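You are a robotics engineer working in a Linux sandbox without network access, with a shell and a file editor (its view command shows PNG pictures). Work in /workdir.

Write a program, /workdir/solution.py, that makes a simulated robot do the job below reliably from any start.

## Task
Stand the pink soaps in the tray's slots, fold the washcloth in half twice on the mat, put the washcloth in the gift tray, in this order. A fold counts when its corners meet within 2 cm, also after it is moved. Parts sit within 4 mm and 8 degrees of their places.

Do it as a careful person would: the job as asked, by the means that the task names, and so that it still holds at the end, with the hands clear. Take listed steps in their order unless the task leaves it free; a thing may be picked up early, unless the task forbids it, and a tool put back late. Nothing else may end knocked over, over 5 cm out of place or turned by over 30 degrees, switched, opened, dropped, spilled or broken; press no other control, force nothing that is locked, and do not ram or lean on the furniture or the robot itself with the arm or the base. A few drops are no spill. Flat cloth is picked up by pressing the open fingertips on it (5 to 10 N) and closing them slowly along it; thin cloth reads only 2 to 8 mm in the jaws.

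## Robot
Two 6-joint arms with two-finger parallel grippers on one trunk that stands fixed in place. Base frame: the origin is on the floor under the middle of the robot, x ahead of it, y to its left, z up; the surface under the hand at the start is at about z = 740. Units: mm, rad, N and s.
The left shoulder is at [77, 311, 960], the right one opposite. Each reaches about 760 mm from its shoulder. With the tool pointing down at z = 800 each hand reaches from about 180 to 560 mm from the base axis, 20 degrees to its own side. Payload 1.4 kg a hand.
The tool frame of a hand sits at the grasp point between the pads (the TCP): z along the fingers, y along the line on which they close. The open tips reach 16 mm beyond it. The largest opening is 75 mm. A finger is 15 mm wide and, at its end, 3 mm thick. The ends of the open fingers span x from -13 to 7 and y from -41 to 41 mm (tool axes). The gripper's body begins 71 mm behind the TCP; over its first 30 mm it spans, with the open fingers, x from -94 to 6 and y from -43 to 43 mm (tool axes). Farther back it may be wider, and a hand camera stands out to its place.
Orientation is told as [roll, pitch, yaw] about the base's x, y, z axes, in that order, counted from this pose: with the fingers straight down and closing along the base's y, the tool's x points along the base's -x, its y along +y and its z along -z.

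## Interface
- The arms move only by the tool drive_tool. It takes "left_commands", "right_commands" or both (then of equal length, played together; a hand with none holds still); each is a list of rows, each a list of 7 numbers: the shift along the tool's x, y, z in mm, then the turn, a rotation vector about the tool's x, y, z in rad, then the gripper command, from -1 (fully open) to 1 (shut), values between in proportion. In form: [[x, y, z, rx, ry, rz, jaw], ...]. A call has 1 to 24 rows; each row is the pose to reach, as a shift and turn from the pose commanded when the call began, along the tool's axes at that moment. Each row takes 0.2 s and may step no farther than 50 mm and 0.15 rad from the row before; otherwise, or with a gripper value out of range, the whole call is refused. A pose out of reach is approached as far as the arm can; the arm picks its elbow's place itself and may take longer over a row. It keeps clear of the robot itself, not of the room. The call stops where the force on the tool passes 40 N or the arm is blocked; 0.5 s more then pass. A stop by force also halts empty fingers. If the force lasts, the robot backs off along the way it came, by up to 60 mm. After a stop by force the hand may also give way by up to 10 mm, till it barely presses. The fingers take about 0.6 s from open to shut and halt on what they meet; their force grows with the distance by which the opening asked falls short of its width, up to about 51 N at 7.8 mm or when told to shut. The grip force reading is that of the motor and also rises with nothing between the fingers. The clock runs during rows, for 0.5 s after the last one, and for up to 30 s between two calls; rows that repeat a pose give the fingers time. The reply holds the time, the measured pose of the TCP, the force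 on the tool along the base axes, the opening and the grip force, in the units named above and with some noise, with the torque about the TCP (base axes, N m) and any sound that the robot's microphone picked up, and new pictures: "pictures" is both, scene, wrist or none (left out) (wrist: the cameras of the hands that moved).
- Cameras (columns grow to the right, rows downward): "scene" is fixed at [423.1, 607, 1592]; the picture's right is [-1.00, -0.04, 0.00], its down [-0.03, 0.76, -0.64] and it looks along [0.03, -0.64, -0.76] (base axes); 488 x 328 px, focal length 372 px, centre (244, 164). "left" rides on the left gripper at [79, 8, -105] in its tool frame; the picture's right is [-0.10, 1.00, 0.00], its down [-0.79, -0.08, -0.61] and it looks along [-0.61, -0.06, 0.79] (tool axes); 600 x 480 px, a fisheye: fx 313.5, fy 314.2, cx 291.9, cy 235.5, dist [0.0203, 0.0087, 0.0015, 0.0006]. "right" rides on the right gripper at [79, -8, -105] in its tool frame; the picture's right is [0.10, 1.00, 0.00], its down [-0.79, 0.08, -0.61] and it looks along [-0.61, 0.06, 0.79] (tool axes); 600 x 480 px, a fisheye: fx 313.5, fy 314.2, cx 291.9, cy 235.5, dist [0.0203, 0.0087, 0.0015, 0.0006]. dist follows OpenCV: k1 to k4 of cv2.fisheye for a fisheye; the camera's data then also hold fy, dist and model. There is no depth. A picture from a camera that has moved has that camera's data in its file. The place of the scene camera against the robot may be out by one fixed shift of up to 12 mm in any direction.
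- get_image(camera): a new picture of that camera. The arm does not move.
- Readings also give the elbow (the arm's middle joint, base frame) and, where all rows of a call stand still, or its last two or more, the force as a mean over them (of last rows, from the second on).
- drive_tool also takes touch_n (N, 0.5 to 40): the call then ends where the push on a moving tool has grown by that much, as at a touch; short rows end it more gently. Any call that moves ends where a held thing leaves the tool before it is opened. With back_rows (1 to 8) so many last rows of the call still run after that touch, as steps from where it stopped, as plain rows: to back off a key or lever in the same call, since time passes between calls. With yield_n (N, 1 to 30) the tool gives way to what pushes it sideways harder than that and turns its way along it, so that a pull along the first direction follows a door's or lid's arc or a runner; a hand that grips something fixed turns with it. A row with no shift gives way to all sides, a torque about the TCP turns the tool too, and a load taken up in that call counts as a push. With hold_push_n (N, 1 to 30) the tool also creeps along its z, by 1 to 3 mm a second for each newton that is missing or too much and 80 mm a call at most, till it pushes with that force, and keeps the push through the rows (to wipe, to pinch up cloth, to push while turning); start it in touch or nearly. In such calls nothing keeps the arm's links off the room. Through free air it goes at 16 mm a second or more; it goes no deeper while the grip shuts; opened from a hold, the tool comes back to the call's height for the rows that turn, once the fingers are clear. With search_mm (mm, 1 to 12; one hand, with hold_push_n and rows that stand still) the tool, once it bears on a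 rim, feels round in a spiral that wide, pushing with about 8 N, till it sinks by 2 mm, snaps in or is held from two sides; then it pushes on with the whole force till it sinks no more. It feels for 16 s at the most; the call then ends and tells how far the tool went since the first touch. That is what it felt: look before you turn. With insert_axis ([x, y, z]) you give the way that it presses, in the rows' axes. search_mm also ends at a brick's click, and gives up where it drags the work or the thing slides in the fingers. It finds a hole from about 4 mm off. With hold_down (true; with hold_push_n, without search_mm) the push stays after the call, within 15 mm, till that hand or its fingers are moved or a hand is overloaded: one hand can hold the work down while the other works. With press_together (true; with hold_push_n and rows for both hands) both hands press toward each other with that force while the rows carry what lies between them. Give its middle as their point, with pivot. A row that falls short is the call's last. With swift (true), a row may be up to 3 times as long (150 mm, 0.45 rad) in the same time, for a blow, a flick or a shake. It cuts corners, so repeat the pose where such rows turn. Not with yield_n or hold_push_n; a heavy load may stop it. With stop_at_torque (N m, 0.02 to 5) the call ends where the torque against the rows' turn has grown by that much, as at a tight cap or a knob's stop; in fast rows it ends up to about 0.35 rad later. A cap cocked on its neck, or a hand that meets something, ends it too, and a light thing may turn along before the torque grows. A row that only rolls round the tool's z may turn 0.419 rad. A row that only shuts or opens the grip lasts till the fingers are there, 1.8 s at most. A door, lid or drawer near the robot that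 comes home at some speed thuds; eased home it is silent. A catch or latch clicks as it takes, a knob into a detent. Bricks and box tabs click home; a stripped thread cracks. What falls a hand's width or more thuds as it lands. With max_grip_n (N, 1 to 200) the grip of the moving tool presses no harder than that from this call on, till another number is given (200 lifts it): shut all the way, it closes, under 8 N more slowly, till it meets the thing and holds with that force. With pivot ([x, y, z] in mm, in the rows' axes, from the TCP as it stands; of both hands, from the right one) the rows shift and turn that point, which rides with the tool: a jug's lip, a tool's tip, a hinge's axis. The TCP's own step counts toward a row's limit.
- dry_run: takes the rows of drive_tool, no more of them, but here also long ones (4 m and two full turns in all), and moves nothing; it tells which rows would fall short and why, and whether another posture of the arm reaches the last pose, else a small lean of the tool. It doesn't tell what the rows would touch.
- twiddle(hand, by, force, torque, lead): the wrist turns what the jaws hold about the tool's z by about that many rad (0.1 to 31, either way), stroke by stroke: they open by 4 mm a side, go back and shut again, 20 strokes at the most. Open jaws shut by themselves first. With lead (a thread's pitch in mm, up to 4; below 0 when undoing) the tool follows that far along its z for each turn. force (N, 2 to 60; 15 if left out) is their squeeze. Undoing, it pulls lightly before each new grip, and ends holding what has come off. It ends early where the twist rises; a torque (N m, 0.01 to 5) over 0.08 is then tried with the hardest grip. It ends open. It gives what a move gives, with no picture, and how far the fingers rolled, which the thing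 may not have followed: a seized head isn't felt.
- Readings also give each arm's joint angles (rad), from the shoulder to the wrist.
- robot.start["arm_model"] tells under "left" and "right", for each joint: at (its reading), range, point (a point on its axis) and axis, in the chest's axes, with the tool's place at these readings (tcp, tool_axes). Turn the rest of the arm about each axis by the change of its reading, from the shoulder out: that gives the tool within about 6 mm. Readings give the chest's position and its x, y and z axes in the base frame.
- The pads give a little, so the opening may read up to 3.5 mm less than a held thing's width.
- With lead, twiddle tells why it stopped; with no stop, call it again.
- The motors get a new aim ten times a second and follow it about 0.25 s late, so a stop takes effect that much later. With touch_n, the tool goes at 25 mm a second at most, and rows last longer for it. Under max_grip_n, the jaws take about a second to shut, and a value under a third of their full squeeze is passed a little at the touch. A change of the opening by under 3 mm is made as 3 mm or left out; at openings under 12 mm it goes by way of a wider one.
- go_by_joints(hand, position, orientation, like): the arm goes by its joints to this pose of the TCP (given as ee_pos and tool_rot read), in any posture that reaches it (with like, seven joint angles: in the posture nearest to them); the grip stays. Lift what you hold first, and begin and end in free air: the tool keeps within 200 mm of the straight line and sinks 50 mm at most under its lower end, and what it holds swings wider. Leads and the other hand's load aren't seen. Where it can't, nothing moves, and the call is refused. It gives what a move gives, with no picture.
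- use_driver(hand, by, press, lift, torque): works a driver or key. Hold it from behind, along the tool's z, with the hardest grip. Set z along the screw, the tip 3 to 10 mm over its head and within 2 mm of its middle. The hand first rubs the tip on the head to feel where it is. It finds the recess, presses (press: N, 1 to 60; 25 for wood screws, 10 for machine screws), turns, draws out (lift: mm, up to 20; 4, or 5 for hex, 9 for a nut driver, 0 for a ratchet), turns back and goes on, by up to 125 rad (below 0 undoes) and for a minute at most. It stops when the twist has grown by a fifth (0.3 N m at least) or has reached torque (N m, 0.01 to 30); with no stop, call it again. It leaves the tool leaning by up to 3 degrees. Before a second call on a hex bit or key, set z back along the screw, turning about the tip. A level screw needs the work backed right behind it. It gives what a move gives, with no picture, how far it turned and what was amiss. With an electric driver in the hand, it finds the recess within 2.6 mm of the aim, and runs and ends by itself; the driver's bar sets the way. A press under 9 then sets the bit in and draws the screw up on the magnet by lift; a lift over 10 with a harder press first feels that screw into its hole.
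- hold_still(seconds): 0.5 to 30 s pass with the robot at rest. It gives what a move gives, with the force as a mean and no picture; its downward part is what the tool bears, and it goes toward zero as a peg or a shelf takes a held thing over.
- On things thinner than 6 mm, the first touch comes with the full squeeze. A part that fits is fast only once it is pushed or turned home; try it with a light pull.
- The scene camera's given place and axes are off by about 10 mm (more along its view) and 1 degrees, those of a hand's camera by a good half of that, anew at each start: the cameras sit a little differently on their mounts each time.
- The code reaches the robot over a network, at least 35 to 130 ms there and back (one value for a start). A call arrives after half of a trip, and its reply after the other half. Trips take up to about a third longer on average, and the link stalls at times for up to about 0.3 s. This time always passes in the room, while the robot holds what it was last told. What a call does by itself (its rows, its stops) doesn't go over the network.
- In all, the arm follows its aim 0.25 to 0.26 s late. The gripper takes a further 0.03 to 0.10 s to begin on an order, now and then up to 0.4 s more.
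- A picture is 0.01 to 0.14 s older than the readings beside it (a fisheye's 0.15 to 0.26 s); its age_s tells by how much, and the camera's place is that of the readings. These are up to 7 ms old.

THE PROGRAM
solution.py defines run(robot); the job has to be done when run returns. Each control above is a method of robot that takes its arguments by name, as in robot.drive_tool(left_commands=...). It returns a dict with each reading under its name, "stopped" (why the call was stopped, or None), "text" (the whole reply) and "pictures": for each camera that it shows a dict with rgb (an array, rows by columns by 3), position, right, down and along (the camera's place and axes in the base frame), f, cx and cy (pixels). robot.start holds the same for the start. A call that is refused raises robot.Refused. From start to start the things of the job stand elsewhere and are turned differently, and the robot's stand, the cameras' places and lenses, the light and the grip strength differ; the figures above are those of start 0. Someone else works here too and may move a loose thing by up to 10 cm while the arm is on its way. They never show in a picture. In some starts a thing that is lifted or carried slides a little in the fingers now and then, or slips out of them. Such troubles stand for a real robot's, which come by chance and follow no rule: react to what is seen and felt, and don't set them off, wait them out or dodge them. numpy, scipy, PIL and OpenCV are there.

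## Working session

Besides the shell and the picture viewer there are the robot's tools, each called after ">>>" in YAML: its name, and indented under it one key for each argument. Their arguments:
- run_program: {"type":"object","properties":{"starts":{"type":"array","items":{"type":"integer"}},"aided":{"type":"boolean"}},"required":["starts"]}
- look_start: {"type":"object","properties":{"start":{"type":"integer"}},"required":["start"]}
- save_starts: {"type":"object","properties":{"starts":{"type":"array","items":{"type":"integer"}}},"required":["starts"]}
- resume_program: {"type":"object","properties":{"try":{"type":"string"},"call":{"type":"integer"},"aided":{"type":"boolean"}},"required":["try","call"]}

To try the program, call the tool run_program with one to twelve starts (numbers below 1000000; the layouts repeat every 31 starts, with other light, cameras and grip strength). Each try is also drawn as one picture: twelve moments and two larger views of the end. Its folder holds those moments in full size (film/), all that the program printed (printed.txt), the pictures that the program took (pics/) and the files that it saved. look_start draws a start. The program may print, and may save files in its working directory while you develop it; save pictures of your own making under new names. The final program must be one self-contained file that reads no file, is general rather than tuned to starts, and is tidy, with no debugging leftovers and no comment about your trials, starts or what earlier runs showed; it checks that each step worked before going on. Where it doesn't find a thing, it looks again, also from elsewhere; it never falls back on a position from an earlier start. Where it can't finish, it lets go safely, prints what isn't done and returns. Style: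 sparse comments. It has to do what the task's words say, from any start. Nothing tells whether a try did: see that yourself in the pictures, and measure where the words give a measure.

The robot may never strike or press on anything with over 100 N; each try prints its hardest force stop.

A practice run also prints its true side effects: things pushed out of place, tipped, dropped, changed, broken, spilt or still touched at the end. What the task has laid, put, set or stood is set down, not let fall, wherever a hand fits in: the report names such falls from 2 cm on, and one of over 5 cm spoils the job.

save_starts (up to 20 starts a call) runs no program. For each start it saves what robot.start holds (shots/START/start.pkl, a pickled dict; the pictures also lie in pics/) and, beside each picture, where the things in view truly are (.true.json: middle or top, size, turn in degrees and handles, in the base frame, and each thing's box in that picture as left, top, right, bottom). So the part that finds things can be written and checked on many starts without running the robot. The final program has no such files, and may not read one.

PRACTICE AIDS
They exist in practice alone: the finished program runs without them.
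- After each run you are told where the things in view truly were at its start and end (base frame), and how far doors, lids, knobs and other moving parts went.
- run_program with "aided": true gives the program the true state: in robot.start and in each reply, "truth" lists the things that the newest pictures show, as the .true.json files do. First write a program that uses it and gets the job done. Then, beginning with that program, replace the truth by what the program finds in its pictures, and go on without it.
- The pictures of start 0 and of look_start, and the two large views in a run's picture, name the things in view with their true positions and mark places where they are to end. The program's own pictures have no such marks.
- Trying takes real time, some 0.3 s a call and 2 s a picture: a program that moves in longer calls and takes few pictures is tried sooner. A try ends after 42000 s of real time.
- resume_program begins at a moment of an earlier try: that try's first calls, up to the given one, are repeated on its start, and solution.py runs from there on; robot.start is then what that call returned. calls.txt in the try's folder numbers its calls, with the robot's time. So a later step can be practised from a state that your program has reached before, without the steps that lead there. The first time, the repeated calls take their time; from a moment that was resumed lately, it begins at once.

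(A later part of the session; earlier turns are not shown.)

```bash
cd /workdir; cat src/g_cloth.py; cat dev/hooks.py; cat exp/e40.py
```

```text
# ---------------------------------------------------------------- the cloth

class Washcloth:
    """Spreads the washcloth, folds it twice and lays it in the tray."""

    def __init__(self, rig, soaps):
        self.rig, self.soaps = rig, soaps
        self.random = np.random.default_rng(0)
        self.folds, self.frame, self.floor = 0, None, MAT_Z
        self.bottom_corner = self.bottom_offset = None
        self.released, self.dead_ends, self.surprises, self.restarts = [], [], 0, 0

    def run(self):
        for _ in range(60):
            try:
                if self.advance():
                    return
                self.surprises = 0
            except Surprise as surprise:
                note('SURPRISE', surprise)  #dev
                self.surprises += 1
                self.rig.draw_back()
                if self.surprises > 7:
                    raise Trouble(str(surprise))
        raise Trouble("the washcloth could not be folded neatly")

    def advance(self):
        """Look at the cloth and do the next thing that it needs; True if it needs nothing more."""
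        _T['frame'] = self.frame  #dev
        self.soaps.check_tray()
        near = None if self.frame is None else self.frame[:2]
        outline = self.look(near, (190, 150, 105)[self.folds], self.floor + 3 + self.folds * LAYER / 2)
        if self.folds:
            half = (HALF, QUARTER)[self.folds - 1]
            frame, off = outline.folded_frame(self.frame, half, range(self.folds))
            sound = np.abs(off).max() < 25 and norm(frame[:2] - near) < 45 and self.surprises < 3
            if sound and self.folds == 1 and (aligned := self.align(moved(frame, across=(off[1] - off[3]) / 2))):
                self.fold_again(*aligned)
            elif not sound or self.folds == 1 or self.tidy(frame) > self.allowed_spread():
                self.unfold(frame, half, outline)
            elif self.floor == MAT_Z:
                self.stow(frame, outline)
            elif self.lies_in_tray(outline):
                return True
            else:
                self.unfold(frame, half, outline)
        else:
            flat = None if self.frame is None or self.surprises > 2 else outline.flat_frame(self.frame)
            if flat is None or not self.fold(flat, outline):
                self.spread(outline)
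        return False

    def allowed_spread(self):
        return min(18 + 0.5 * self.restarts, 19.5)

    def lies_in_tray(self, outline):
        local = to_local(self.soaps.tray, np.insert(outline.contour, 2, self.floor, axis=1))
        return box_distance(local[:, 0] - BED_X, local[:, 1], BED_HALF).max() < 8

    def spread(self, outline):
        """Lay the cloth out by two corners; where no two promise well, draw it out by one."""
        corners = [(place, inward, doubt + 0.8 * sum(norm(held - place[:2]) < 70 for held in self.released)) for place, inward, doubt in outline.corners()
                   if to_local(self.rig.mat, place)[0] > BENCH_FRONT + 4]
        pairs = sorted(((a[2] + b[2], [a, b]) for a, b in itertools.combinations(corners, 2) if 110 < norm(a[0] - b[0]) < 295), key=lambda pair: pair[0])
        plans, (frames, costs) = [], self.flat_places()
        for doubt, pair in pairs[:5]:
            if doubt < 5 and not any(cost < doubt for cost, _ in plans):
                plan = self.plan_spreading(pair, outline, frames, costs - costs[0])
                plans += [(doubt + 0.3 * plan[0], plan)] if plan else []
        if plans:
            plan = min(plans, key=lambda plan: plan[0])[1]
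        else:
            ways = itertools.product(sorted(corners, key=lambda corner: corner[2]), (290, 200))
            plan = next(filter(None, (self.plan_dragging(CORNER_GRIP, corner, outline, frames[0, :2], lift) for corner, lift in ways)), None)
        if plan is None:
            raise Surprise("the washcloth has no corner that a hand can take")
        note('SPREAD' if plans else 'DRAG', [r[0, :2] for r in plan[2].values()])  #dev
        self.handle(CORNER_GRIP, plan[2], outline)
        self.frame, self.released = plan[1][:4], self.released[-4:] + [rows[-1, :2] for rows in plan[2].values()]

    def unfold(self, frame, half, outline):
        """Take the top layer of the folded cloth by its corner and draw it out on the mat."""
        if _T.get('no redo'): raise Trouble('would unfold')  #dev
        corner = spots(frame, [18, 10] - half, self.floor + (2 * self.folds - 1) * LAYER - 4), frame[2] + frame[3] * np.pi / 2, 0
        plan = self.plan_dragging(TOP_GRIP, corner, outline, self.flat_places()[0][0, :2], 260)
        self.folds, self.floor, self.released, self.restarts = 0, MAT_Z, [], self.restarts + 1
        if plan is None:
            raise Surprise("the folded washcloth is out of reach")
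        note('UNFOLD')  #dev
        self.handle(TOP_GRIP, plan[2], outline)
        self.frame = plan[1][:4]

    def fold(self, flat, outline):
        """Fold the flat cloth along its middle; False if the hands can't get at it."""
        _T['frame'] = flat; note('FLAT', cloth_truth(self.rig))  #dev
        plan = self.plan_first_fold(flat)
        if plan:
            _T['frame'] = plan[1][4:8]; note('FOLD 1', plan[1][8], cloth_truth(self.rig))  #dev
            self.handle(EDGE_GRIP, plan[2], outline)
            self.folds, self.frame = 1, moved(plan[1][:4], hand=plan[1][8])
        else:
            self.dead_ends.append(flat)
        return bool(plan)

    def close_view(self, frame, corner, z, slant=0.0):
        """A view of a corner of the cloth from above, or slanting from the side that faces the frame's -x."""
        place, reach = spots(frame, corner, z), 48 if slant else 75
        around = spots(frame, corner + np.sign(corner) * [[18, 18], [15, -reach], [-reach, 15], [-45, -reach], [-reach, -45]], z)
        view = self.rig.look_from(self.rig.nearer_arm(place), place, unit(at_height(-slant * direction(frame[2]), 1)), around)
        keep_views('corner', [view], frame, corner, z, true_corners(self.rig))  #dev
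        return view

    def corners_at(self, quarter):
        """Where in its frame the corners of the twice folded cloth are: the top one, the bottom one and those that stand out the most."""
        z, corner = self.floor + 3 * LAYER, -QUARTER
        view = self.close_view(quarter, corner, z)
        top, (side, end) = corner_layers(view, quarter, corner, z)[0], (edge_end(view, quarter, corner, z - LAYER, k) for k in (0, 1))
        if self.floor == MAT_Z:
            self.bottom_offset = in_frame(quarter, self.bottom_corner) - end
        bottom = end + self.bottom_offset
        note('  seen', *[np.round(c, 1) for c in (top, bottom, side, end)], true_near(self.rig, quarter, corner))  #dev
        return np.array([top, bottom, side, end])

    def layers(self, half):
        """Where in the frame of the once folded cloth the corners of its top layer are, and those of the bottom one."""
        z, tops, bottoms = MAT_Z + 1.5 * LAYER, [], []
        for corner in HALF * [[-1, 1], [-1, -1]]:
            view = self.close_view(half, corner, z)
            top, bottom = corner_layers(view, half, corner, z)
            side_ledge, end_ledge = (bottom - top) * np.sign(corner)
            if side_ledge < 2.5 and end_ledge > 5:
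                bottom[0] = edge_end(view, half, corner, z - LAYER, 1)[0]
            elif side_ledge < 2.5:
                bottom[0] = edge_end(self.close_view(half, corner, MAT_Z + 2, 1.0), half, corner, MAT_Z + 2, 0)[0]
            note('  seen', top.round(1), bottom.round(1), 'ledges %.1f %.1f' % (side_ledge, end_ledge), true_near(self.rig, half, corner))  #dev
            tops.append(top)
            bottoms.append(bottom)
        tops, bottoms = np.array(tops), np.array(bottoms)
        bottoms[:, 1] = tops[:, 1] + (bottoms - tops)[:, 1].sum()
        self.bottom_corner = spots(half, [bottoms[1, 0], bottoms[:, 1].mean() - CLOTH_HALF], MAT_Z)[:2]
        return tops, bottoms

    def align(self, half):
        """Stroke the top layer into the place that it needs for the second fold.

        Gives the cloth's frame and how much farther than usual its end has to be carried; None if it stays askew.
        """
        _T['frame'] = half; note('HALF', half, cloth_truth(self.rig))  #dev
        for strokes_left in range(5, -1, -1):
            top, bottom = self.layers(half)
            misses = bottom + [SIDE_LEDGE, -END_LEDGE] - top
            lengthwise, sidewise = misses[0, 1], misses[:, 0]
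            if abs(lengthwise) < 3.5 and np.abs(sidewise).max() < 6.5 or np.abs(misses).max() > 32 or not strokes_left:
                break
            end = int(lengthwise < 0) if abs(lengthwise) > 3.5 else np.abs(sidewise).argmax()
            shift = np.array([min(sidewise[end], 0) if abs(lengthwise) > 3.5 else sidewise[end], lengthwise])
            places = np.c_[np.full(24, 25 if shift[0] > 0 else -20), np.linspace(92 - 184 * end, 0, 24)]
            on_mat = np.abs(to_local(self.rig.mat, spots(half, places, MAT_Z))[:, :2]).max(1) < MAT_HALF - 35
            self.stroke(half, places[on_mat.argmax()], 1.15 * shift + 5 * unit(shift), MAT_Z + 2 * LAYER)
        if abs(lengthwise) > 7 or np.abs(sidewise).max() > 11:
            return None
        edge = (top + bottom)[:, 0] / 2
        frame = moved(half, edge.mean() + HALF[0], bottom[0, 1] - HALF[1], (edge[1] - edge[0]) / (2 * CLOTH_HALF))
        return frame, lengthwise

    def fold_again(self, half, farther):
        plan = best_plan(self.rig, self.rig.arms, self.finishing_costs(half[None]).ravel(), lambda arm: [second_fold(arm, half, farther)], self.things())
        if plan is None:
            raise Surprise("the folded washcloth is out of reach")
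        _T['frame'] = half; note('FOLD 2', half, farther, cloth_truth(self.rig))  #dev
        self.handle(END_GRIP, plan[2], None)
        self.folds, self.frame = 2, moved(half, across=-CLOTH_HALF / 2)

    def tidy(self, quarter):
        """Stroke the top layer of the twice folded cloth toward the corners under it; how far apart the corners are then."""
        _T['frame'] = quarter; note('QUARTER' if self.floor == MAT_Z else 'IN TRAY', quarter, cloth_truth(self.rig))  #dev
        for strokes_left in range(3, -1, -1):
            corners = self.corners_at(quarter)
            spread = norm(corners - corners[:, None]).max()
            shift = np.array([corners[1:3, 0].mean(), corners[1, 1]]) - corners[0]
            note('  spread %.1f' % spread)  #dev
            if spread < (14 if self.floor == MAT_Z else 16) or not 4 < norm(shift) < 35 or not strokes_left:
                return spread
            self.stroke(quarter, 22 * unit(shift) - 8, 1.1 * shift + 4 * unit(shift), self.floor + 3.5 * LAYER)

    def stow(self, quarter, outline):
        self.soaps.inspect_tray()
        arm, (beds, askew) = self.rig.right, self.beds(quarter[3])
        costs = stowing_cost(arm, quarter, beds, self.soaps.tray) + askew
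        plan = best_plan(self.rig, beds, costs, lambda bed: [into_tray(arm, quarter, bed, self.soaps.tray)], self.things())
        if plan is None:
            raise Surprise("the folded washcloth can't be brought to the tray")
        _T['frame'] = quarter; note('STOW', cloth_truth(self.rig))  #dev
        self.handle(STACK_GRIP, plan[2], outline)
        self.frame, self.floor = plan[1], self.bed_z()

    def things(self):
        tray = self.soaps.tray
        walls = [((x, 0), (3, TRAY_HALF[1])) for x in (-127, 59)] + [((0, y), (TRAY_HALF[0], 3)) for y in (-101, 101)] + [((93, 0), (37, TRAY_HALF[1]))]
        boxes = [Box(compose(tray, (np.array([*middle, TRAY_HEIGHT / 2]), np.eye(3))), [*half, TRAY_HEIGHT / 2]) for middle, half in walls]
        return boxes + self.soaps.heaps[1:] + [Box(slot_pose(tray, i), SOAP_HALF) for i in self.soaps.filled]

    def look(self, near, radius, z):
        """The cloth's outline; it is sought within a radius of a place, then wherever it seems to be."""
        rig = self.rig
        for attempt in range(4):
            if near is None or attempt == 2:
                rig.park(*rig.arms)
                near = Outline([rig.scene_view()], rig.mat[0], z).centre
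            views = rig.look(rig.nearer_arm(near), at_height(near, z), 170 + radius, 3, radius)
            outline = Outline(views, near, z)
            keep_views('cloth', views, near, z, truth('washcloth'), rig.mat, self.soaps.tray)  #dev
            note('look', outline.centre, int(outline.area), outline.whole, np.array([c[2] for c in outline.corners()][:5]), cloth_truth(rig))  #dev
            snap_outline(outline, views)  #dev
            if outline.whole:
                break
            near, radius = outline.centre, min(radius + 40, 220)
        return outline

    def places(self, half, elbow_room, reach, step=20):
        """Frames on and about the mat in which a rectangle has room; how cramped it is in each, and how far off the mat."""
        rig, span = self.rig, np.arange(-reach, reach + 1, step)
        x, y, turn = np.array(list(itertools.product(span, span, np.arange(24) * np.pi / 12))).T
        frames = np.c_[to_world(rig.mat, np.c_[x, y, 0 * x])[:, :2], turn + heading(rig.mat[1][:, 0]), np.ones(len(x))]
        x, y, _ = np.moveaxis(to_local(rig.mat, placed(frames, rim(half, 300, 0)[0])[..., :3]), -1, 0)
        off_mat = np.maximum(np.maximum(np.abs(x), np.abs(y)) - MAT_HALF, 0).max(-1)
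        points = placed(frames, np.vstack([rim(half + elbow_room, 30, 0)[0], np.zeros(4)]), MAT_Z + 8)[..., :3]
        gaps = [thing.gap(points).min(-1) for thing in [tray_box(self.soaps.tray)] + self.soaps.heaps[1:]]
        room = np.min(gaps + [x.min(-1) - BENCH_FRONT + 5, y.min(-1) - BENCH_RIGHT], axis=0)
        return frames[room > 5], np.maximum(25 - room[room > 5], 0) / 12, off_mat[room > 5]

    def flat_places(self):
        """The best frames to lay the cloth out in for the first fold, and their costs."""
        frames, cramped, off_mat = self.places(FLAT, np.array([15, 20]), 160)
        failures = sum((norm(frames[:, :2] - flat[:2]) < 30) & (np.abs(wrap(frames[:, 2] - flat[2], np.pi / 2)) < 0.2) for flat in self.dead_ends)
        frames, costs = cheapest(1200, frames, cramped + off_mat / 50 + 1.5 * failures)
        frames, costs = np.vstack([frames, moved(frames, hand=-1)]), np.tile(costs, 2)
        return cheapest(300, frames, costs + joint_cost([first_fold(arm, frames, frames) for arm in self.rig.arms]))

    def plan_spreading(self, corners, outline, frames, costs):
        """Lay the cloth out by two corners in one of some frames."""
        def tasks(flat, order):
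            pair = corners[::order]
            hand = np.sign(wrap(heading(outline.centre - pair[1][0][:2]) - heading(pair[0][0] - pair[1][0])))
            return [spreading(arm, corner, flat, hand) for arm, corner in zip(self.rig.arms, pair)]

        options, totals = [], []
        for order in (1, -1):
            edge = heading(order * (corners[0][0] - corners[1][0]))
            swing = np.abs(wrap(edge - frames[:, 2] - frames[:, 3] * np.pi / 2))
< truncated lines 251-303 >
...tasks(o[:4], o[4:8]), self.things())

    def press(self, grip, routes, outline):
        """Press the open fingers on the cloth at the start of their routes; how far off the hands were aimed for that."""
        rig, arms = self.rig, list(routes)
        offsets = {arm: np.zeros(3) for arm in arms}

        def poses(height):
            return {arm: shifted(fingers_at(grip.opened(routes[arm][0], grip.opening)), offsets[arm] + height * UP) for arm in arms}

        rig.park(*[arm for arm in rig.arms if arm not in routes])
        rig.swing({arm: arm.joints(pose) for arm, pose in poses(70).items()}, {arm: grip.opening for arm in arms})
        if outline and not all(outline.agrees_with(rig.view(arm)) for arm in arms):
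            raise Surprise("the washcloth is no longer where it was")
        for attempt in range(3):
            rig.settle(poses(10 + LAYER * grip.layers), min(grip.tolerance, 3))
            rig.follow({arm: [pose] for arm, pose in poses(2).items()}, 12)
            rig.stay(arms, 2, pushes={arm: -grip.force * UP for arm in arms}, max_grip_n=200)
            slides = {arm: grip.slide(arm, routes[arm][0]) for arm in arms}
            note('pressed', *[np.r_[slides[arm][:2], arm.tip[2] - MAT_Z, arm.force[2]].round(1) for arm in arms])  #dev
            if attempt == 2 or max(map(norm, slides.values())) < grip.tolerance:
                break
            rig.follow({arm: [pose] for arm, pose in poses(8 + LAYER * grip.layers).items()}, 12, pushes={arm: np.zeros(3) for arm in arms})
            offsets = {arm: offsets[arm] - (0.9, 0.6)[attempt] * slides[arm] for arm in arms}
        return offsets

    def shut(self, grip, routes, offsets):
        """Shut the pressed fingers. In a sweep the hands lean into it and go ahead of the jaws, so that the inner fingers stay put."""
        rig, arms = self.rig, list(routes)
        width = grip.opening
        for _ in range(4):
            widths = np.r_[width, np.arange(width, 12, -7.0), 0, 0]
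            paths = {arm: [arm.joints(shifted(fingers_at(grip.opened(routes[arm][0], w)), offsets[arm]), arm.way[0]) for w in np.r_[width, widths[2:], 0]] for arm in arms}
            pushes = {arm: [-grip.force * at_height(grip.bracing * direction(grip.outward(routes[arm][0])), 1)] * len(widths) for arm in arms}
            if rig.play(paths, {arm: widths for arm in arms}, pushes):
                break
            note('  widths', *[arm.width for arm in arms])  #dev
            width = min(arm.width for arm in arms)
        note('shut', *[(arm.width, grip.slide(arm, routes[arm][0])[:2]) for arm in arms], cloth_truth(rig))  #dev
        jammed = [arm for arm in arms if arm.width > 8 + 4 * grip.layers]
        if jammed:
            rig.follow({arm: [shifted(arm.target, 6 * UP)] * 3 for arm in jammed}, 3, pushes={arm: np.zeros(3) for arm in jammed})
            note('JAMMED', *[arm.width for arm in arms])  #dev
        if min(arm.width for arm in arms) < 1.8:
            self.let_go(grip, {arm: rows[:1] for arm, rows in routes.items()})
            raise Surprise("the fingers missed the washcloth")

    def stroke(self, frame, place, shift, z):
        """Draw the top layer along with the fingertips, by a shift through a place in a frame."""
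        rig = self.rig
        closings = heading(shift) + np.arange(4) * np.pi / 4
        stops = np.array([placed(frame, [[*(place + share * shift), 0, closing] for share in (-0.5, 0.5)], z - 4) for closing in closings])
        tasks = [Task(arm, STROKE, own[:1], own[1:]) for arm in rig.arms for own in stops]
        costs = [task.cost() + norm(task.start[:2] - arm_base(task.arm.side)[:2]) / 500 for task in tasks]
        plan = best_plan(rig, tasks, costs, lambda task: [task], self.things())
        if plan is None:
            raise Surprise("the folded washcloth is out of reach")
        arm, routes = plan[1].arm, plan[2]
        self.press(STROKE, routes, None)
        along = unit(routes[arm][1, :3] - routes[arm][0, :3])
        goal = arm.tip + norm(shift) * along
        for gain in (1.0, 0.8, 0.6, 0.6):
            if (goal - arm.tip) @ along > 1.5:
                rig.follow({arm: [shifted(arm.target, gain * at_height(goal - arm.tip, 0))]}, 6)
        note('stroked', place.round(), shift.round(), 'short', in_frame(frame, goal[:2]) - in_frame(frame, arm.tip[:2]), 'z', arm.tip[2] - MAT_Z, arm.force, cloth_truth(rig))  #dev
        rig.follow({arm: [shifted(arm.pose, 70 * UP)]}, 15, pushes={arm: np.zeros(3)})

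    def lead(self, routes, step=20.0):
        """Follow the routes to their ends, whether or not the cloth keeps up."""
        rig = self.rig
        rig.stay(list(routes), 1, pushes={arm: np.zeros(3) for arm in routes})
        ahead = {arm: in_between(rows, 3)[1:] for arm, rows in routes.items()}
        for _ in range(4):
            if rig.follow({arm: zip(*fingers_at(rows)) for arm, rows in ahead.items()}, step):
                break
            reached = np.argmin(sum(norm(rows[:, :3] - arm.tip) for arm, rows in ahead.items()))
            ahead = {arm: rows[min(reached + 1, len(rows) - 1):] for arm, rows in ahead.items()}
        note('led', *[(arm.width, arm.tip - routes[arm][-1, :3]) for arm in routes], cloth_truth(rig))  #dev

    def let_go(self, grip, routes):
        """Open the fingers at the ends of their routes; an inner finger that stands on the cloth doesn't drag it."""
        rig, arms = self.rig, list(routes)
        if grip is STACK_GRIP:
            widths, heights = np.array([(14, 0), (21, 0), (28, 0), (35, 0), (35, 0), (42, 9), (50, 18), (58, 27), (58, 50), (58, 70)]).T
            paths = {arm: [arm.joints(fingers_at(raised(grip.opened(rows[-1], width), height)), arm.way[0]) for width, height in zip(widths, heights)]
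                     for arm, rows in routes.items()}
            rig.play(paths, {arm: np.r_[0, widths[:-1]] for arm in arms}, {arm: np.zeros(3) for arm in arms})
        else:
            rig.stay(arms, 3, {arm: [grip.release] * 3 for arm in arms}, {arm: np.zeros(3) for arm in arms})
            rig.follow({arm: [shifted(arm.target, 70 * UP)] for arm in arms})

    def handle(self, grip, routes, outline):
        self.shut(grip, routes, self.press(grip, routes, outline))
        self.lead(routes)
        self.let_go(grip, routes)


import pickle, os, time
np.set_printoptions(precision=2,suppress=True,linewidth=220)
_T={'t':0.0,'n':0,'k':0}
def note(*a):
    s=' '.join(f'{x:.2f}' if isinstance(x,(float,np.floating)) else str(x) for x in a)
    if '/runs/' in os.getcwd():
        with open('log.txt','a') as f: f.write(f"[{_T['n']} {_T['t']:.0f}s] {s}\n")
    else: print(s)
def keep(name,obj):
    if '/runs/' in os.getcwd():
        _T['k']+=1
        with open(f"k{_T['k']:03d}_{name}.pkl",'wb') as f: pickle.dump(obj,f)
def bgr(view): return np.clip(view.rgb[:,:,::-1]*190/view.level,0,255).astype(np.uint8)
def show_fit(fit,k=2,crop=False):
    out=[]
    for v in dict.fromkeys(m[0] for m in fit.marks):
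        im=cv2.resize(bgr(v),None,fx=k,fy=k,interpolation=cv2.INTER_CUBIC)
        for m in fit.marks:
            if m[0] is not v: continue
            for a,b,f in zip(*m[1:]):
                if np.abs(a).max()>2000: continue
                cv2.circle(im,tuple(np.int32((a*k+(k-1)/2)*8)),7,(0,255,0) if f else (255,80,0),-1,cv2.LINE_AA,3)
                if f: cv2.circle(im,tuple(np.int32((b*k+(k-1)/2)*8)),5,(0,0,255),-1,cv2.LINE_AA,3)
        if crop:
            P=np.vstack([m[1] for m in fit.marks if m[0] is v]); c=np.int32((P.min(0)+P.max(0))/2*k); r=int(crop*k)
            c=np.clip(c,0,im.shape[1::-1]); im=np.pad(im,((r,r),(r,r),(0,0)))[c[1]:c[1]+2*r,c[0]:c[0]+2*r]
        out.append(im)
    return out
def snap(name,im):
    if '/runs/' in os.getcwd():
        _T['k']+=1; cv2.imwrite(f"d{_T['k']:03d}_{name}.jpg",im,[cv2.IMWRITE_JPEG_QUALITY,88])
def calibrated(robot):
    rig=Rig(robot); key='/workdir/ck/cal_%s.pkl'%('_'.join('%.1f'%v for v in rig.scene_pose[0]))
    if os.path.exists(key):
        d=pickle.load(open(key,'rb'))
        for a in rig.arms: a.__dict__.update(d[a.name])
        rig.scene_pose,rig.scene_white,mat=d['scene']; rig.mat=mat
        for a in rig.arms:
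            if robot.start[a.name+'_gripper_force']>15: a.jaw=0
        if robot.start['time_s']<1: rig.stay(rig.arms,2,{a:75 for a in rig.arms}); rig.park(*rig.arms)
    else:
        Survey(rig).run(); mat=rig.mat
        d={a.name:{k:getattr(a,k) for k in ('errors','white','hidden','tips','mounts')} for a in rig.arms}; d['scene']=(rig.scene_pose,rig.scene_white,mat)
        pickle.dump(d,open(key,'wb'))
    return rig,mat
def truth(name,key=None):
    return [t for t in (_T.get('truth') or []) if t['name']==name and (key is None or key in t)]
def shot(rig,tag,cams=('scene','left','right')):
    ims=[]
    for c in cams[::-1]:
        im=rig.picture(c)['rgb'][:,:,::-1]
        if c=='scene': im=cv2.resize(im[40:,90:400],None,fx=480/288,fy=480/288,interpolation=cv2.INTER_CUBIC)[:480]
        else: im=im[:400,60:540]; im=np.pad(im,((0,80),(0,0),(0,0)))
        ims.append(np.clip(im*(200/np.percentile(im,90)),0,255).astype(np.uint8))
    im=np.ascontiguousarray(np.hstack(ims[::-1])); cv2.putText(im,tag,(5,20),0,0.7,(0,0,255),2); snap(tag,im)
    t=truth('washcloth')
    note(tag,*[(a.name[0],np.round(a.pose[0]).astype(int).tolist(),round(a.width,1),np.round(a.force).astype(int).tolist()) for a in rig.arms],*([np.int32(t[0]['own_corners']).tolist(),t[0].get('lies_open'),t[0].get('top_z')] if t else []))
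def snap_fit(tag,fit,crop=False,k=2):
    if _T.get('fits'):
        ims=show_fit(fit,k,crop); h=max(i.shape[0] for i in ims); im=np.hstack([np.pad(i,((0,h-i.shape[0]),(0,0),(0,0))) for i in ims])
        cv2.putText(im,'%s %d/%d'%(tag,fit.support,fit.in_sight),(5,20),0,0.6,(0,0,255),2); snap(tag,im); _T.setdefault('ims',[]).append(im)
def keep_views(tag,views,*more): keep(tag,([v.source for v in views],*more))
def show_pose(p): return np.r_[p[0],np.degrees(heading(p[1][:,0]))]
def diff(a,b): return np.r_[to_local(b,a[0]),np.degrees(rotvec(b[1].T@a[1]))]
_MATS=[[x,y,0] for x in (388,438,488) for y in (-90,-40,10)]+[[423,-338,0],[387,-303,0]]
def true_corners(rig,fresh=True):
    if not _T.get('truth'): return None
    if fresh: rig.picture('scene')
    t=truth('washcloth')
    if not t: return None
    off=at_height(rig.mat[0]-min(_MATS,key=lambda p:norm(p-at_height(rig.mat[0],0))),0)
    return np.array(t[0]['own_corners'])+off
def cloth_truth(rig):
    C=true_corners(rig)
    if C is None: return ''
    fr=_T.get('frame')
    if fr is not None:
        D=C[:,:2]-fr[:2]; u=direction(fr[2]); C=np.c_[D@u,fr[3]*(D@(u[::-1]*[-1,1])),C[:,2]]
    return 'C '+' '.join('(%.0f,%.0f,%.0f)'%(c[0],c[1],c[2]-MAT_Z) for c in C)+' span %.0f'%max(norm((a-b)[:2]) for a in C for b in C)
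def outline_picture(o,views):
    pts=o.grid.points(o.z); ims=[]
    for v in views:
        im=np.ascontiguousarray(v.look_up(bgr(v),pts))
        cv2.polylines(im,[np.int32((o.contour-o.grid.origin)/o.grid.step)[:,::-1]],True,(255,0,0),1)
        for p,h,d in o.corners():
            a=np.int32((p[:2]-o.grid.origin)/o.grid.step)[::-1]; cv2.circle(im,tuple(map(int,a)),4,(0,0,255),1)
        im=np.ascontiguousarray(im[::-1,::-1])
        for p,h,d in o.corners():
            a=np.array(o.grid.shape)[::-1]-np.int32((p[:2]-o.grid.origin)/o.grid.step)[::-1]; cv2.putText(im,'%.1f'%d,(int(a[0])+5,int(a[1])),0,0.5,(0,0,255),1)
        ims.append(im[66:-66,66:-66])
    return np.hstack(ims)
def snap_outline(o,views): snap('outline',outline_picture(o,views))
def resumed(robot):
    rig,mat=calibrated(robot); soaps=Soaps(rig); key='/workdir/ck/tray_%s.pkl'%('_'.join('%.1f'%v for v in rig.scene_pose[0]))
    if os.path.exists(key): soaps.tray,soaps.filled,soaps.heaps=pickle.load(open(key,'rb'))
    else:
        import json,re
        S=int(re.search(r'start(\d+)',os.getcwd()).group(1))%31
        t=[x for c in ('scene','right','left') for x in json.load(open(f'/workdir/shots/{S}/pics/000_{c}.true.json'))['things'] if x['name']=='gift tray' and 'centre' in x][0]
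        turn=[v for k,v in t.items() if 'turn' in k or 'yaw' in k][0]
        soaps.tray=(np.array(t.get('centre',t.get('top')),float),rot_z(np.radians(turn))); soaps.filled=[0,1,2,3]
        soaps.take_stock(); pickle.dump((soaps.tray,soaps.filled,[h.__dict__|{'grid':h.grid.__dict__} for h in soaps.heaps]),open(key,'wb'))
    for i,h in enumerate(soaps.heaps):
        if isinstance(h,dict):
            g=Grid.__new__(Grid); g.__dict__.update(h['grid']); soaps.heaps[i]=Heap(g,h['mask'],h['top'])
    soaps.scene=rig.scene_view()
    return rig,Washcloth(rig,soaps)
def collect(w,frame,corner,z,tag):
    rig=w.rig; place=placed(frame,[[*corner,0,0]],z)[0,:3]; arm=w.nearer_arm(place); views=[]; got=[]
    for u,v in ((0,0),(0.29,0.29),(0,1.0),(0.71,0.71),(1.2,0)):
        d=placed(frame,[[u*np.sign(corner[0]),v*np.sign(corner[1]),1,0]],0)[0,:3]-at_height(frame,0)
        views.append(rig.look_from(arm,place,unit(d))); e=views[-1].pose[0]
        got.append(np.r_[(in_frame(frame,e[:2])-corner)*np.sign(corner)/(e[2]-z),norm(e-place)/100].round(1).tolist())
    keep_views('rim_'+tag,views,frame,corner,z,true_corners(rig)); note('collected',tag,got)
def local_corners(rig,frame): return in_frame(frame,true_corners(rig)[:,:2])
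def true_near(rig,frame,corner):
    C=true_corners(rig,False)
    if C is None: return ''
    L=np.c_[in_frame(frame,C[:,:2]),C[:,2]-MAT_Z]; L=L[norm(L[:,:2]-corner)<70]
    return 'true '+' '.join('(%.0f,%.0f,%.0f)'%tuple(c) for c in L[np.argsort(L[:,2])])
def cloth_only(robot):
    rig,mat=calibrated(robot); soaps=Soaps(rig); soaps.take_stock(); loose=soaps.loose
    soaps.heaps+=[Box(s,SOAP_HALF) for s in loose]
    return rig,Washcloth(rig,soaps)
def side_views(w,frame,tag,dirs=((-1.1,-0.1),(0,-1.1))):
    rig=w.rig; ims=[]; z=w.floor+8
    for u,v in dirs:
        place=spots(frame,[-65,-45],z); d=spots(frame,[u,v],1)-at_height(frame,0)
        try: view=rig.look_from(rig.right,place,unit(d),spots(frame,[[-75,-85],[-75,-10],[-40,-80]],z))
        except Surprise: continue
        e=view.pose[0]; keep_views('side',[view],frame,z,true_corners(rig,False))
        fwd=unit(place-e); right=unit(np.cross(fwd,UP)); down=np.cross(fwd,right)
        a,b=np.meshgrid(np.arange(-55,55,0.25),np.arange(-35,35,0.25))
        im=np.ascontiguousarray(view.look_up(bgr(view),place+a[...,None]*right+b[...,None]*down))
        for c in true_corners(rig,False):
            p=e+(c-e)*((place-e)@fwd)/((c-e)@fwd)-place; cv2.circle(im,(int((p@right+55)*4),int((p@down+35)*4)),2,(0,0,255),-1)
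        cv2.putText(im,tag+' %.1f %.1f'%tuple((in_frame(frame,e[:2])-[-65,-45])/(e[2]-z)),(2,14),0,0.5,(0,0,0),1); ims.append(im)
    if ims: snap('side_'+tag,np.hstack(ims))
_stow=Washcloth.stow
def stow(self,quarter,outline):
    _stow(self,quarter,outline); side_views(self,moved(self.frame,across=10),'tray',((-1.0,-0.1),))
Washcloth.stow=stow
```

```bash
cd /workdir; sed -n 205,275p src/g_cloth.py; sed -n 196,230p src/b_vision.py; cat dev/sum.py
```

```text
        rig = self.rig
        for attempt in range(4):
            if near is None or attempt == 2:
                rig.park(*rig.arms)
                near = Outline([rig.scene_view()], rig.mat[0], z).centre
            views = rig.look(rig.nearer_arm(near), at_height(near, z), 170 + radius, 3, radius)
            outline = Outline(views, near, z)
            keep_views('cloth', views, near, z, truth('washcloth'), rig.mat, self.soaps.tray)  #dev
            note('look', outline.centre, int(outline.area), outline.whole, np.array([c[2] for c in outline.corners()][:5]), cloth_truth(rig))  #dev
            snap_outline(outline, views)  #dev
            if outline.whole:
                break
            near, radius = outline.centre, min(radius + 40, 220)
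        return outline

    def places(self, half, elbow_room, reach, step=20):
        """Frames on and about the mat in which a rectangle has room; how cramped it is in each, and how far off the mat."""
        rig, span = self.rig, np.arange(-reach, reach + 1, step)
        x, y, turn = np.array(list(itertools.product(span, span, np.arange(24) * np.pi / 12))).T
        frames = np.c_[to_world(rig.mat, np.c_[x, y, 0 * x])[:, :2], turn + heading(rig.mat[1][:, 0]), np.ones(len(x))]
        x, y, _ = np.moveaxis(to_local(rig.mat, placed(frames, rim(half, 300, 0)[0])[..., :3]), -1, 0)
        off_mat = np.maximum(np.maximum(np.abs(x), np.abs(y)) - MAT_HALF, 0).max(-1)
        points = placed(frames, np.vstack([rim(half + elbow_room, 30, 0)[0], np.zeros(4)]), MAT_Z + 8)[..., :3]
        gaps = [thing.gap(points).min(-1) for thing in [tray_box(self.soaps.tray)] + self.soaps.heaps[1:]]
        room = np.min(gaps + [x.min(-1) - BENCH_FRONT + 5, y.min(-1) - BENCH_RIGHT], axis=0)
        return frames[room > 5], np.maximum(25 - room[room > 5], 0) / 12, off_mat[room > 5]

    def flat_places(self):
        """The best frames to lay the cloth out in for the first fold, and their costs."""
        frames, cramped, off_mat = self.places(FLAT, np.array([15, 20]), 160)
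        failures = sum((norm(frames[:, :2] - flat[:2]) < 30) & (np.abs(wrap(frames[:, 2] - flat[2], np.pi / 2)) < 0.2) for flat in self.dead_ends)
        frames, costs = cheapest(1200, frames, cramped + off_mat / 50 + 1.5 * failures)
        frames, costs = np.vstack([frames, moved(frames, hand=-1)]), np.tile(costs, 2)
        return cheapest(300, frames, costs + joint_cost([first_fold(arm, frames, frames) for arm in self.rig.arms]))

    def plan_spreading(self, corners, outline, frames, costs):
        """Lay the cloth out by two corners in one of some frames."""
        def tasks(flat, order):
            pair = corners[::order]
            hand = np.sign(wrap(heading(outline.centre - pair[1][0][:2]) - heading(pair[0][0] - pair[1][0])))
            return [spreading(arm, corner, flat, hand) for arm, corner in zip(self.rig.arms, pair)]

        options, totals = [], []
        for order in (1, -1):
            edge = heading(order * (corners[0][0] - corners[1][0]))
            swing = np.abs(wrap(edge - frames[:, 2] - frames[:, 3] * np.pi / 2))
            options.append(np.c_[frames, np.full(len(frames), order)])
            totals.append(costs + joint_cost(tasks(frames, order)) + np.where(swing < 2, 0.2 * swing, np.inf))
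        return best_plan(self.rig, np.vstack(options), np.concatenate(totals), lambda o: tasks(o[:4], int(o[4])), self.things())

    def plan_dragging(self, grip, corner, outline, goal, lift):
        """Draw the cloth by one corner till it lies about a goal."""
        frames, cramped, _ = self.places(DRAG_HALF, 15, 160)
        away = np.abs(wrap(frames[:, 2] - heading(corner[0][:2] - outline.centre)))
        frames, costs = cheapest(300, frames, cramped + norm(frames[:, :2] - goal) / 40 + 0.6 * away + self.random.uniform(0, 0.5, len(frames)))
        options = np.vstack([np.c_[frames, np.full(len(frames), i)] for i in (0, 1)])
        costs = np.concatenate([costs + dragging(arm, grip, corner, frames, lift).cost() for arm in self.rig.arms])
        return best_plan(self.rig, options, costs, lambda o: [dragging(self.rig.arms[int(o[4])], grip, corner, o[:4], lift)], self.things())

    def beds(self, hand):
        """The frames in which the folded cloth fits into the tray."""
        tray = self.soaps.tray
        centre = to_world(tray, [BED_X, 0, 0])[:2]
        askew = np.tile([0, -0.12, 0.12], 4)
        turns = heading(tray[1][:, 0]) + np.repeat(np.arange(4), 3) * np.pi / 2 + askew
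        return np.array([[*centre, turn, hand] for turn in turns]), 4 * np.abs(askew)

    def bed_z(self):
        return self.soaps.tray[0][2] + TRAY_FLOOR

    def finishing_costs(self, halves):
    return [(points[high], along[high], out[high], test) for points, along, out, test in soap_model(eye) if (high := points[:, 2] > 3).any()]


def is_mat_edge(inside, outside):
    ratio = np.log((outside.grey + 1e-3) / (inside.grey + 1e-3))
    return ((ratio > 0.2) & (ratio < 1.2) & (inside.grey > 0.12) & (np.abs(inside.red + 0.06) < 0.07) & (inside.red < outside.red - 0.015)
            & (np.abs(inside.blue - 0.02) < 0.11) & (np.abs(outside.red) < 0.07) & (np.abs(outside.blue) < 0.12))


def is_wood(side):
    return (side.red > 0.12) & (side.blue < -0.9 * side.red) & (side.blue > -2.6 * side.red)


def is_tray_edge(inside, outside):
    return is_wood(inside) & (outside.red < 0.09) & (outside.blue > -0.17) & (outside.grey > 0.25)


def is_slot_edge(inside, outside):
    return is_wood(outside) & (inside.red > 0.08) & (inside.blue < -0.6 * inside.red) & (outside.grey > 1.12 * inside.grey)


def is_soap_end(inside, outside):
    """An edge that can't be the border of a pale stripe."""
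    soapy = (inside.red > -0.03) & (inside.blue > -0.22) & (inside.grey > 0.15)
    apart = (outside.grey < 0.8 * inside.grey) | (outside.blue < -0.28)
    return soapy & apart & (outside.red + 0.8 * outside.blue < 0.08) & (outside.soap < 0.5)


def is_soap_edge(inside, outside):
    pink_inside, pink_outside = (side.red + 0.8 * side.blue for side in (inside, outside))
    pink = (pink_inside > 0.07) & (inside.grey > 0.15) & (pink_outside < np.maximum(0.06, 0.4 * pink_inside))
    return (pink & (outside.soap < 0.5)) | ((inside.soap > 0.3) & is_soap_end(inside, outside))


class Shades:
# one line per try
import glob,re,sys
for pat in sys.argv[1:]:
  for f in sorted(glob.glob('/workdir/runs/%s*/log.txt'%pat)):
    L=open(f).read().split('\n'); ev=[]
    for l in L:
        m=re.match(r'\[(\d+) (\d+)s\] (.*)',l)
        if not m: continue
        t=m.group(3); sp=re.search(r'span (\d+)',t); sp=sp.group(1) if sp else ''
        if t.startswith('SOAPS DONE'): ev.append('soaps@%s/%ss'%m.group(1,2))
        elif t.startswith('SPREAD'): ev.append('S')
        elif t.startswith('DRAG'): ev.append('D')
        elif t.startswith('FOLD 1'): ev.append('F1@'+m.group(1))
        elif t.startswith('FOLD 2'): ev.append('F2')
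        elif t.startswith('stroked'): ev.append('~')
        elif t.startswith('QUARTER'): ev.append('Q'+sp)
        elif t.startswith('  spread'): ev.append('(%s)'%t.split()[1])
        elif t.startswith('STOW'): ev.append('stow%s@%s'%(sp,m.group(1)))
        elif t.startswith('IN TRAY'): ev.append('T'+sp)
        elif t.startswith('patted'): ev.append('P'+sp)
        elif t.startswith('UNFOLD'): ev.append('UNFOLD@'+m.group(1))
        elif t.startswith('SURPRISE'): ev.append('<%s>'%' '.join(t.split()[1:])[:38])
        elif t.startswith('  !'): ev.append('!')
        elif t.startswith(('JAMMED','SITS HIGH','DRAW TRAY')): ev.append(t[:9].strip())
        elif t.startswith('CLOTH DONE'): ev.append('DONE %s z%s'%(sp,sorted(int(z) for z in re.findall(r',(-?\d+)\)',t))))
        elif t.startswith('TROUBLE'): ev.append(t[:60])
    out=[]
    for e in ev:
        if out and out[-1][0]==e: out[-1][1]+=1
        else: out.append([e,1])
    print(f.split('/')[-2].replace('_start','_'),' '.join(e+('x%d'%n if n>1 else '') for e,n in out))
```

```bash
cd /workdir; mkdir -p old/src_0118; cp src/*.py old/src_0118/; cat dev/lib.py dev/off.py; cat dev/ed.py; ls runs/073_start38 | head -80 | tr '\n' ' '; grep -n "SURPRISE\|soap \[\|PICK\|TROUBLE" runs/073_start38/log.txt | tail -22 | cut -c1-170; grep -n "SURPRISE\|soap \[\|PICK\|TROUBLE" runs/065_start46/log.txt | tail -12 | cut -c1-170
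```

```text
import glob,pickle,json,time,os,sys
for _f in sorted(glob.glob('/workdir/src/*.py')): exec(compile(open(_f).read(),_f,'exec'))
exec(compile(open('/workdir/dev/hooks.py').read(),'hooks','exec'))
np.set_printoptions(precision=2,suppress=True,linewidth=220)
def things(s):
    o={}
    for c in ['scene','right','left']:
        for t in json.load(open(f'/workdir/shots/{s%31}/pics/000_{c}.true.json'))['things']: o[(t['name'],tuple(t.get('centre',t.get('top'))))]=t
    return list(o.values())
def sheet(ims,n,f=1.0,name='out/a.png'):
    h=max(i.shape[0] for i in ims); w=max(i.shape[1] for i in ims)
    ims=[np.pad(i if i.ndim==3 else np.dstack([i]*3),((0,h-i.shape[0]),(0,w-i.shape[1]),(0,0))) for i in ims]
    while len(ims)%n: ims.append(ims[0]*0)
    im=np.vstack([np.hstack(ims[i:i+n]) for i in range(0,len(ims),n)]).astype(np.uint8)
    cv2.imwrite('/workdir/'+name,cv2.resize(im,None,fx=f,fy=f,interpolation=cv2.INTER_AREA if f<1 else cv2.INTER_CUBIC))
exec(open('/workdir/dev/lib.py').read())
class Rb:
    def __init__(s,S): s.start=pickle.load(open(f'/workdir/shots/{S}/start.pkl','rb'))
    def get_image(s,camera): return {'stopped':None,'text':'','pictures':s.start['pictures']}
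def setup(S):
    rig=Rig(Rb(S)); T=things(S)
    mat=[t for t in T if t['name']=='mat'][0]; tray=[t for t in T if t['name']=='gift tray' and 'centre' in t][0]
    c=np.array(mat['top'],float); yaw=heading(c)+wrap(np.radians(mat['yaw'])-heading(c),np.pi/2)
    rig.mat=(at_height(c,MAT_Z),rot_z(yaw))
    soaps=Soaps(rig); soaps.tray=(at_height(tray['centre'],TABLE_Z),rot_z(np.radians(tray['yaw']))); soaps.filled=[0,1,2,3]
    bar=[t for t in T if 'banded' in t['name']]
    soaps.heaps=[None]+[Box((np.array(b['centre'],float),rot_z(np.radians(b['yaw']))),np.array(b['size'])/2) for b in bar[:1]]
    for a in rig.arms: a.q=a.goal=rig.rests[a]
    cloth=[t for t in T if t['name']=='washcloth'][0]
    return rig,Washcloth(rig,soaps),cloth,T
def sub(f,a,b):
    f='/workdir/src/'+f if '/' not in f else f
    s=open(f).read(); assert s.count(a)==1,(f,a,s.count(a)); open(f,'w').write(s.replace(a,b))
def between(f,a,b,new):
    f='/workdir/src/'+f if '/' not in f else f
    s=open(f).read(); assert s.count(a)==1,(f,a,s.count(a)); i=s.index(a); j=s.index(b,i+len(a)); open(f,'w').write(s[:i]+new+s[j:])
calls.txt film film.png k001_tour_left.pkl k002_tour_right.pkl k003_tray.pkl k004_stock.pkl k005_hover.pkl k006_closed.pkl k007_over.pkl k008_rise.pkl k009_hover.pkl k010_closed.pkl k011_over.pkl k012_rise.pkl k013_hover.pkl k014_closed.pkl k015_over.pkl k016_rise.pkl k017_hover.pkl k018_closed.pkl k019_over.pkl k020_hover.pkl k021_closed.pkl k022_tray.pkl k023_stock.pkl k024_hover.pkl k025_closed.pkl k026_tray.pkl k027_stock.pkl log.txt pics printed.txt solution.py 8:[61 99s]   soap [701.8  116.53 766.36] 154.13 True 1086 1672 0.97
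9:[61 99s]   soap [377.03 123.6  766.63] 132.14 True 900 1245 0.97
10:[61 99s]   soap [480.67 122.71 767.14] 143.82 True 874 1284 0.97
11:[61 99s]   soap [343.54 203.8  766.17] 61.77 True 675 988 0.91
13:[61 99s] PICK slot 0 0.49 right [343.54 203.8  766.17  61.77] 24.00 30.00
28:[79 136s] PICK slot 1 0.51 right [377.03 123.6  766.63 -47.86] 54.00 20.00
44:[97 167s] PICK slot 2 0.81 right [480.67 122.71 767.14 -36.18] 54.00 35.00
58:[113 194s] PICK slot 3 3.27 left [701.8  116.53 766.36 -25.87] 24.00 50.00
68:[128 222s] PICK slot 3 0.20 right [421.86  42.29 769.   150.16] 24.00 10.00
75:[138 245s] SURPRISE a soap slipped out of the fingers
81:[157 286s]   soap [415.94  40.95 768.76] 150.14 True 638 949 0.98
82:[157 286s]   soap [ 450.77 -255.75  768.88] 74.99 True 422 1206 0.78
83:[157 286s]   soap [ 500.28 -268.94  768.27] 75.27 True 421 1141 0.78
84:[157 286s]   soap [ 549.83 -282.31  768.46] 75.06 True 361 1168 0.80
86:[157 286s] PICK slot 3 0.17 right [415.94  40.95 768.76 150.14] 24.00 5.00
94:[168 312s] SURPRISE a soap slipped out of the fingers
100:[186 352s]   soap [410.56 -29.8  753.99] 133.28 False 549 1070 0.90
101:[186 352s]   soap [ 548.72 -283.92  770.06] 74.81 True 391 1323 0.79
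102:[186 352s]   soap [ 452.5  -260.62  768.5 ] 74.27 True 378 1201 0.75
103:[186 352s]   soap [ 500.87 -272.49  769.45] 74.57 True 316 1326 0.79
105:[186 352s] TROUBLE no soap can be brought to the slots that are still empty
271:[439 871s]   soap [351.14 174.39 752.78] -12.51 False 810 1070 0.99
272:[439 871s]   soap [ 354.49 -189.71  751.1 ] 108.61 False 528 890 0.98
273:[439 871s]   soap [ 717.2  -171.82  768.31] 33.96 True 491 1418 0.91
275:[439 871s] PICK slot 2 4.60 right [ 354.49 -189.71  751.1  -161.39] 54.00 50.00
284:[450 902s] SURPRISE a soap slipped out of the fingers
290:[468 933s]   soap [351.04 174.95 751.86] -13.40 False 834 1256 0.95
291:[468 933s]   soap [ 342.29 -296.8   749.72] 17.62 False 694 1185 0.95
292:[468 933s]   soap [ 712.33 -174.84  769.44] 33.44 True 371 1079 0.90
293:[468 933s]   soap [ 684.46 -132.36  768.5 ] 33.31 True 370 1321 0.72
295:[468 933s] PICK slot 2 4.72 right [ 342.29 -296.8   749.72 -162.38] 54.00 45.00
304:[483 965s] PICK slot 2 0.74 right [ 353.63 -388.59  767.    -30.4 ] 24.00 40.00
324:[506 1006s] TROUBLE no soap can be brought to the slots that are still empty
```

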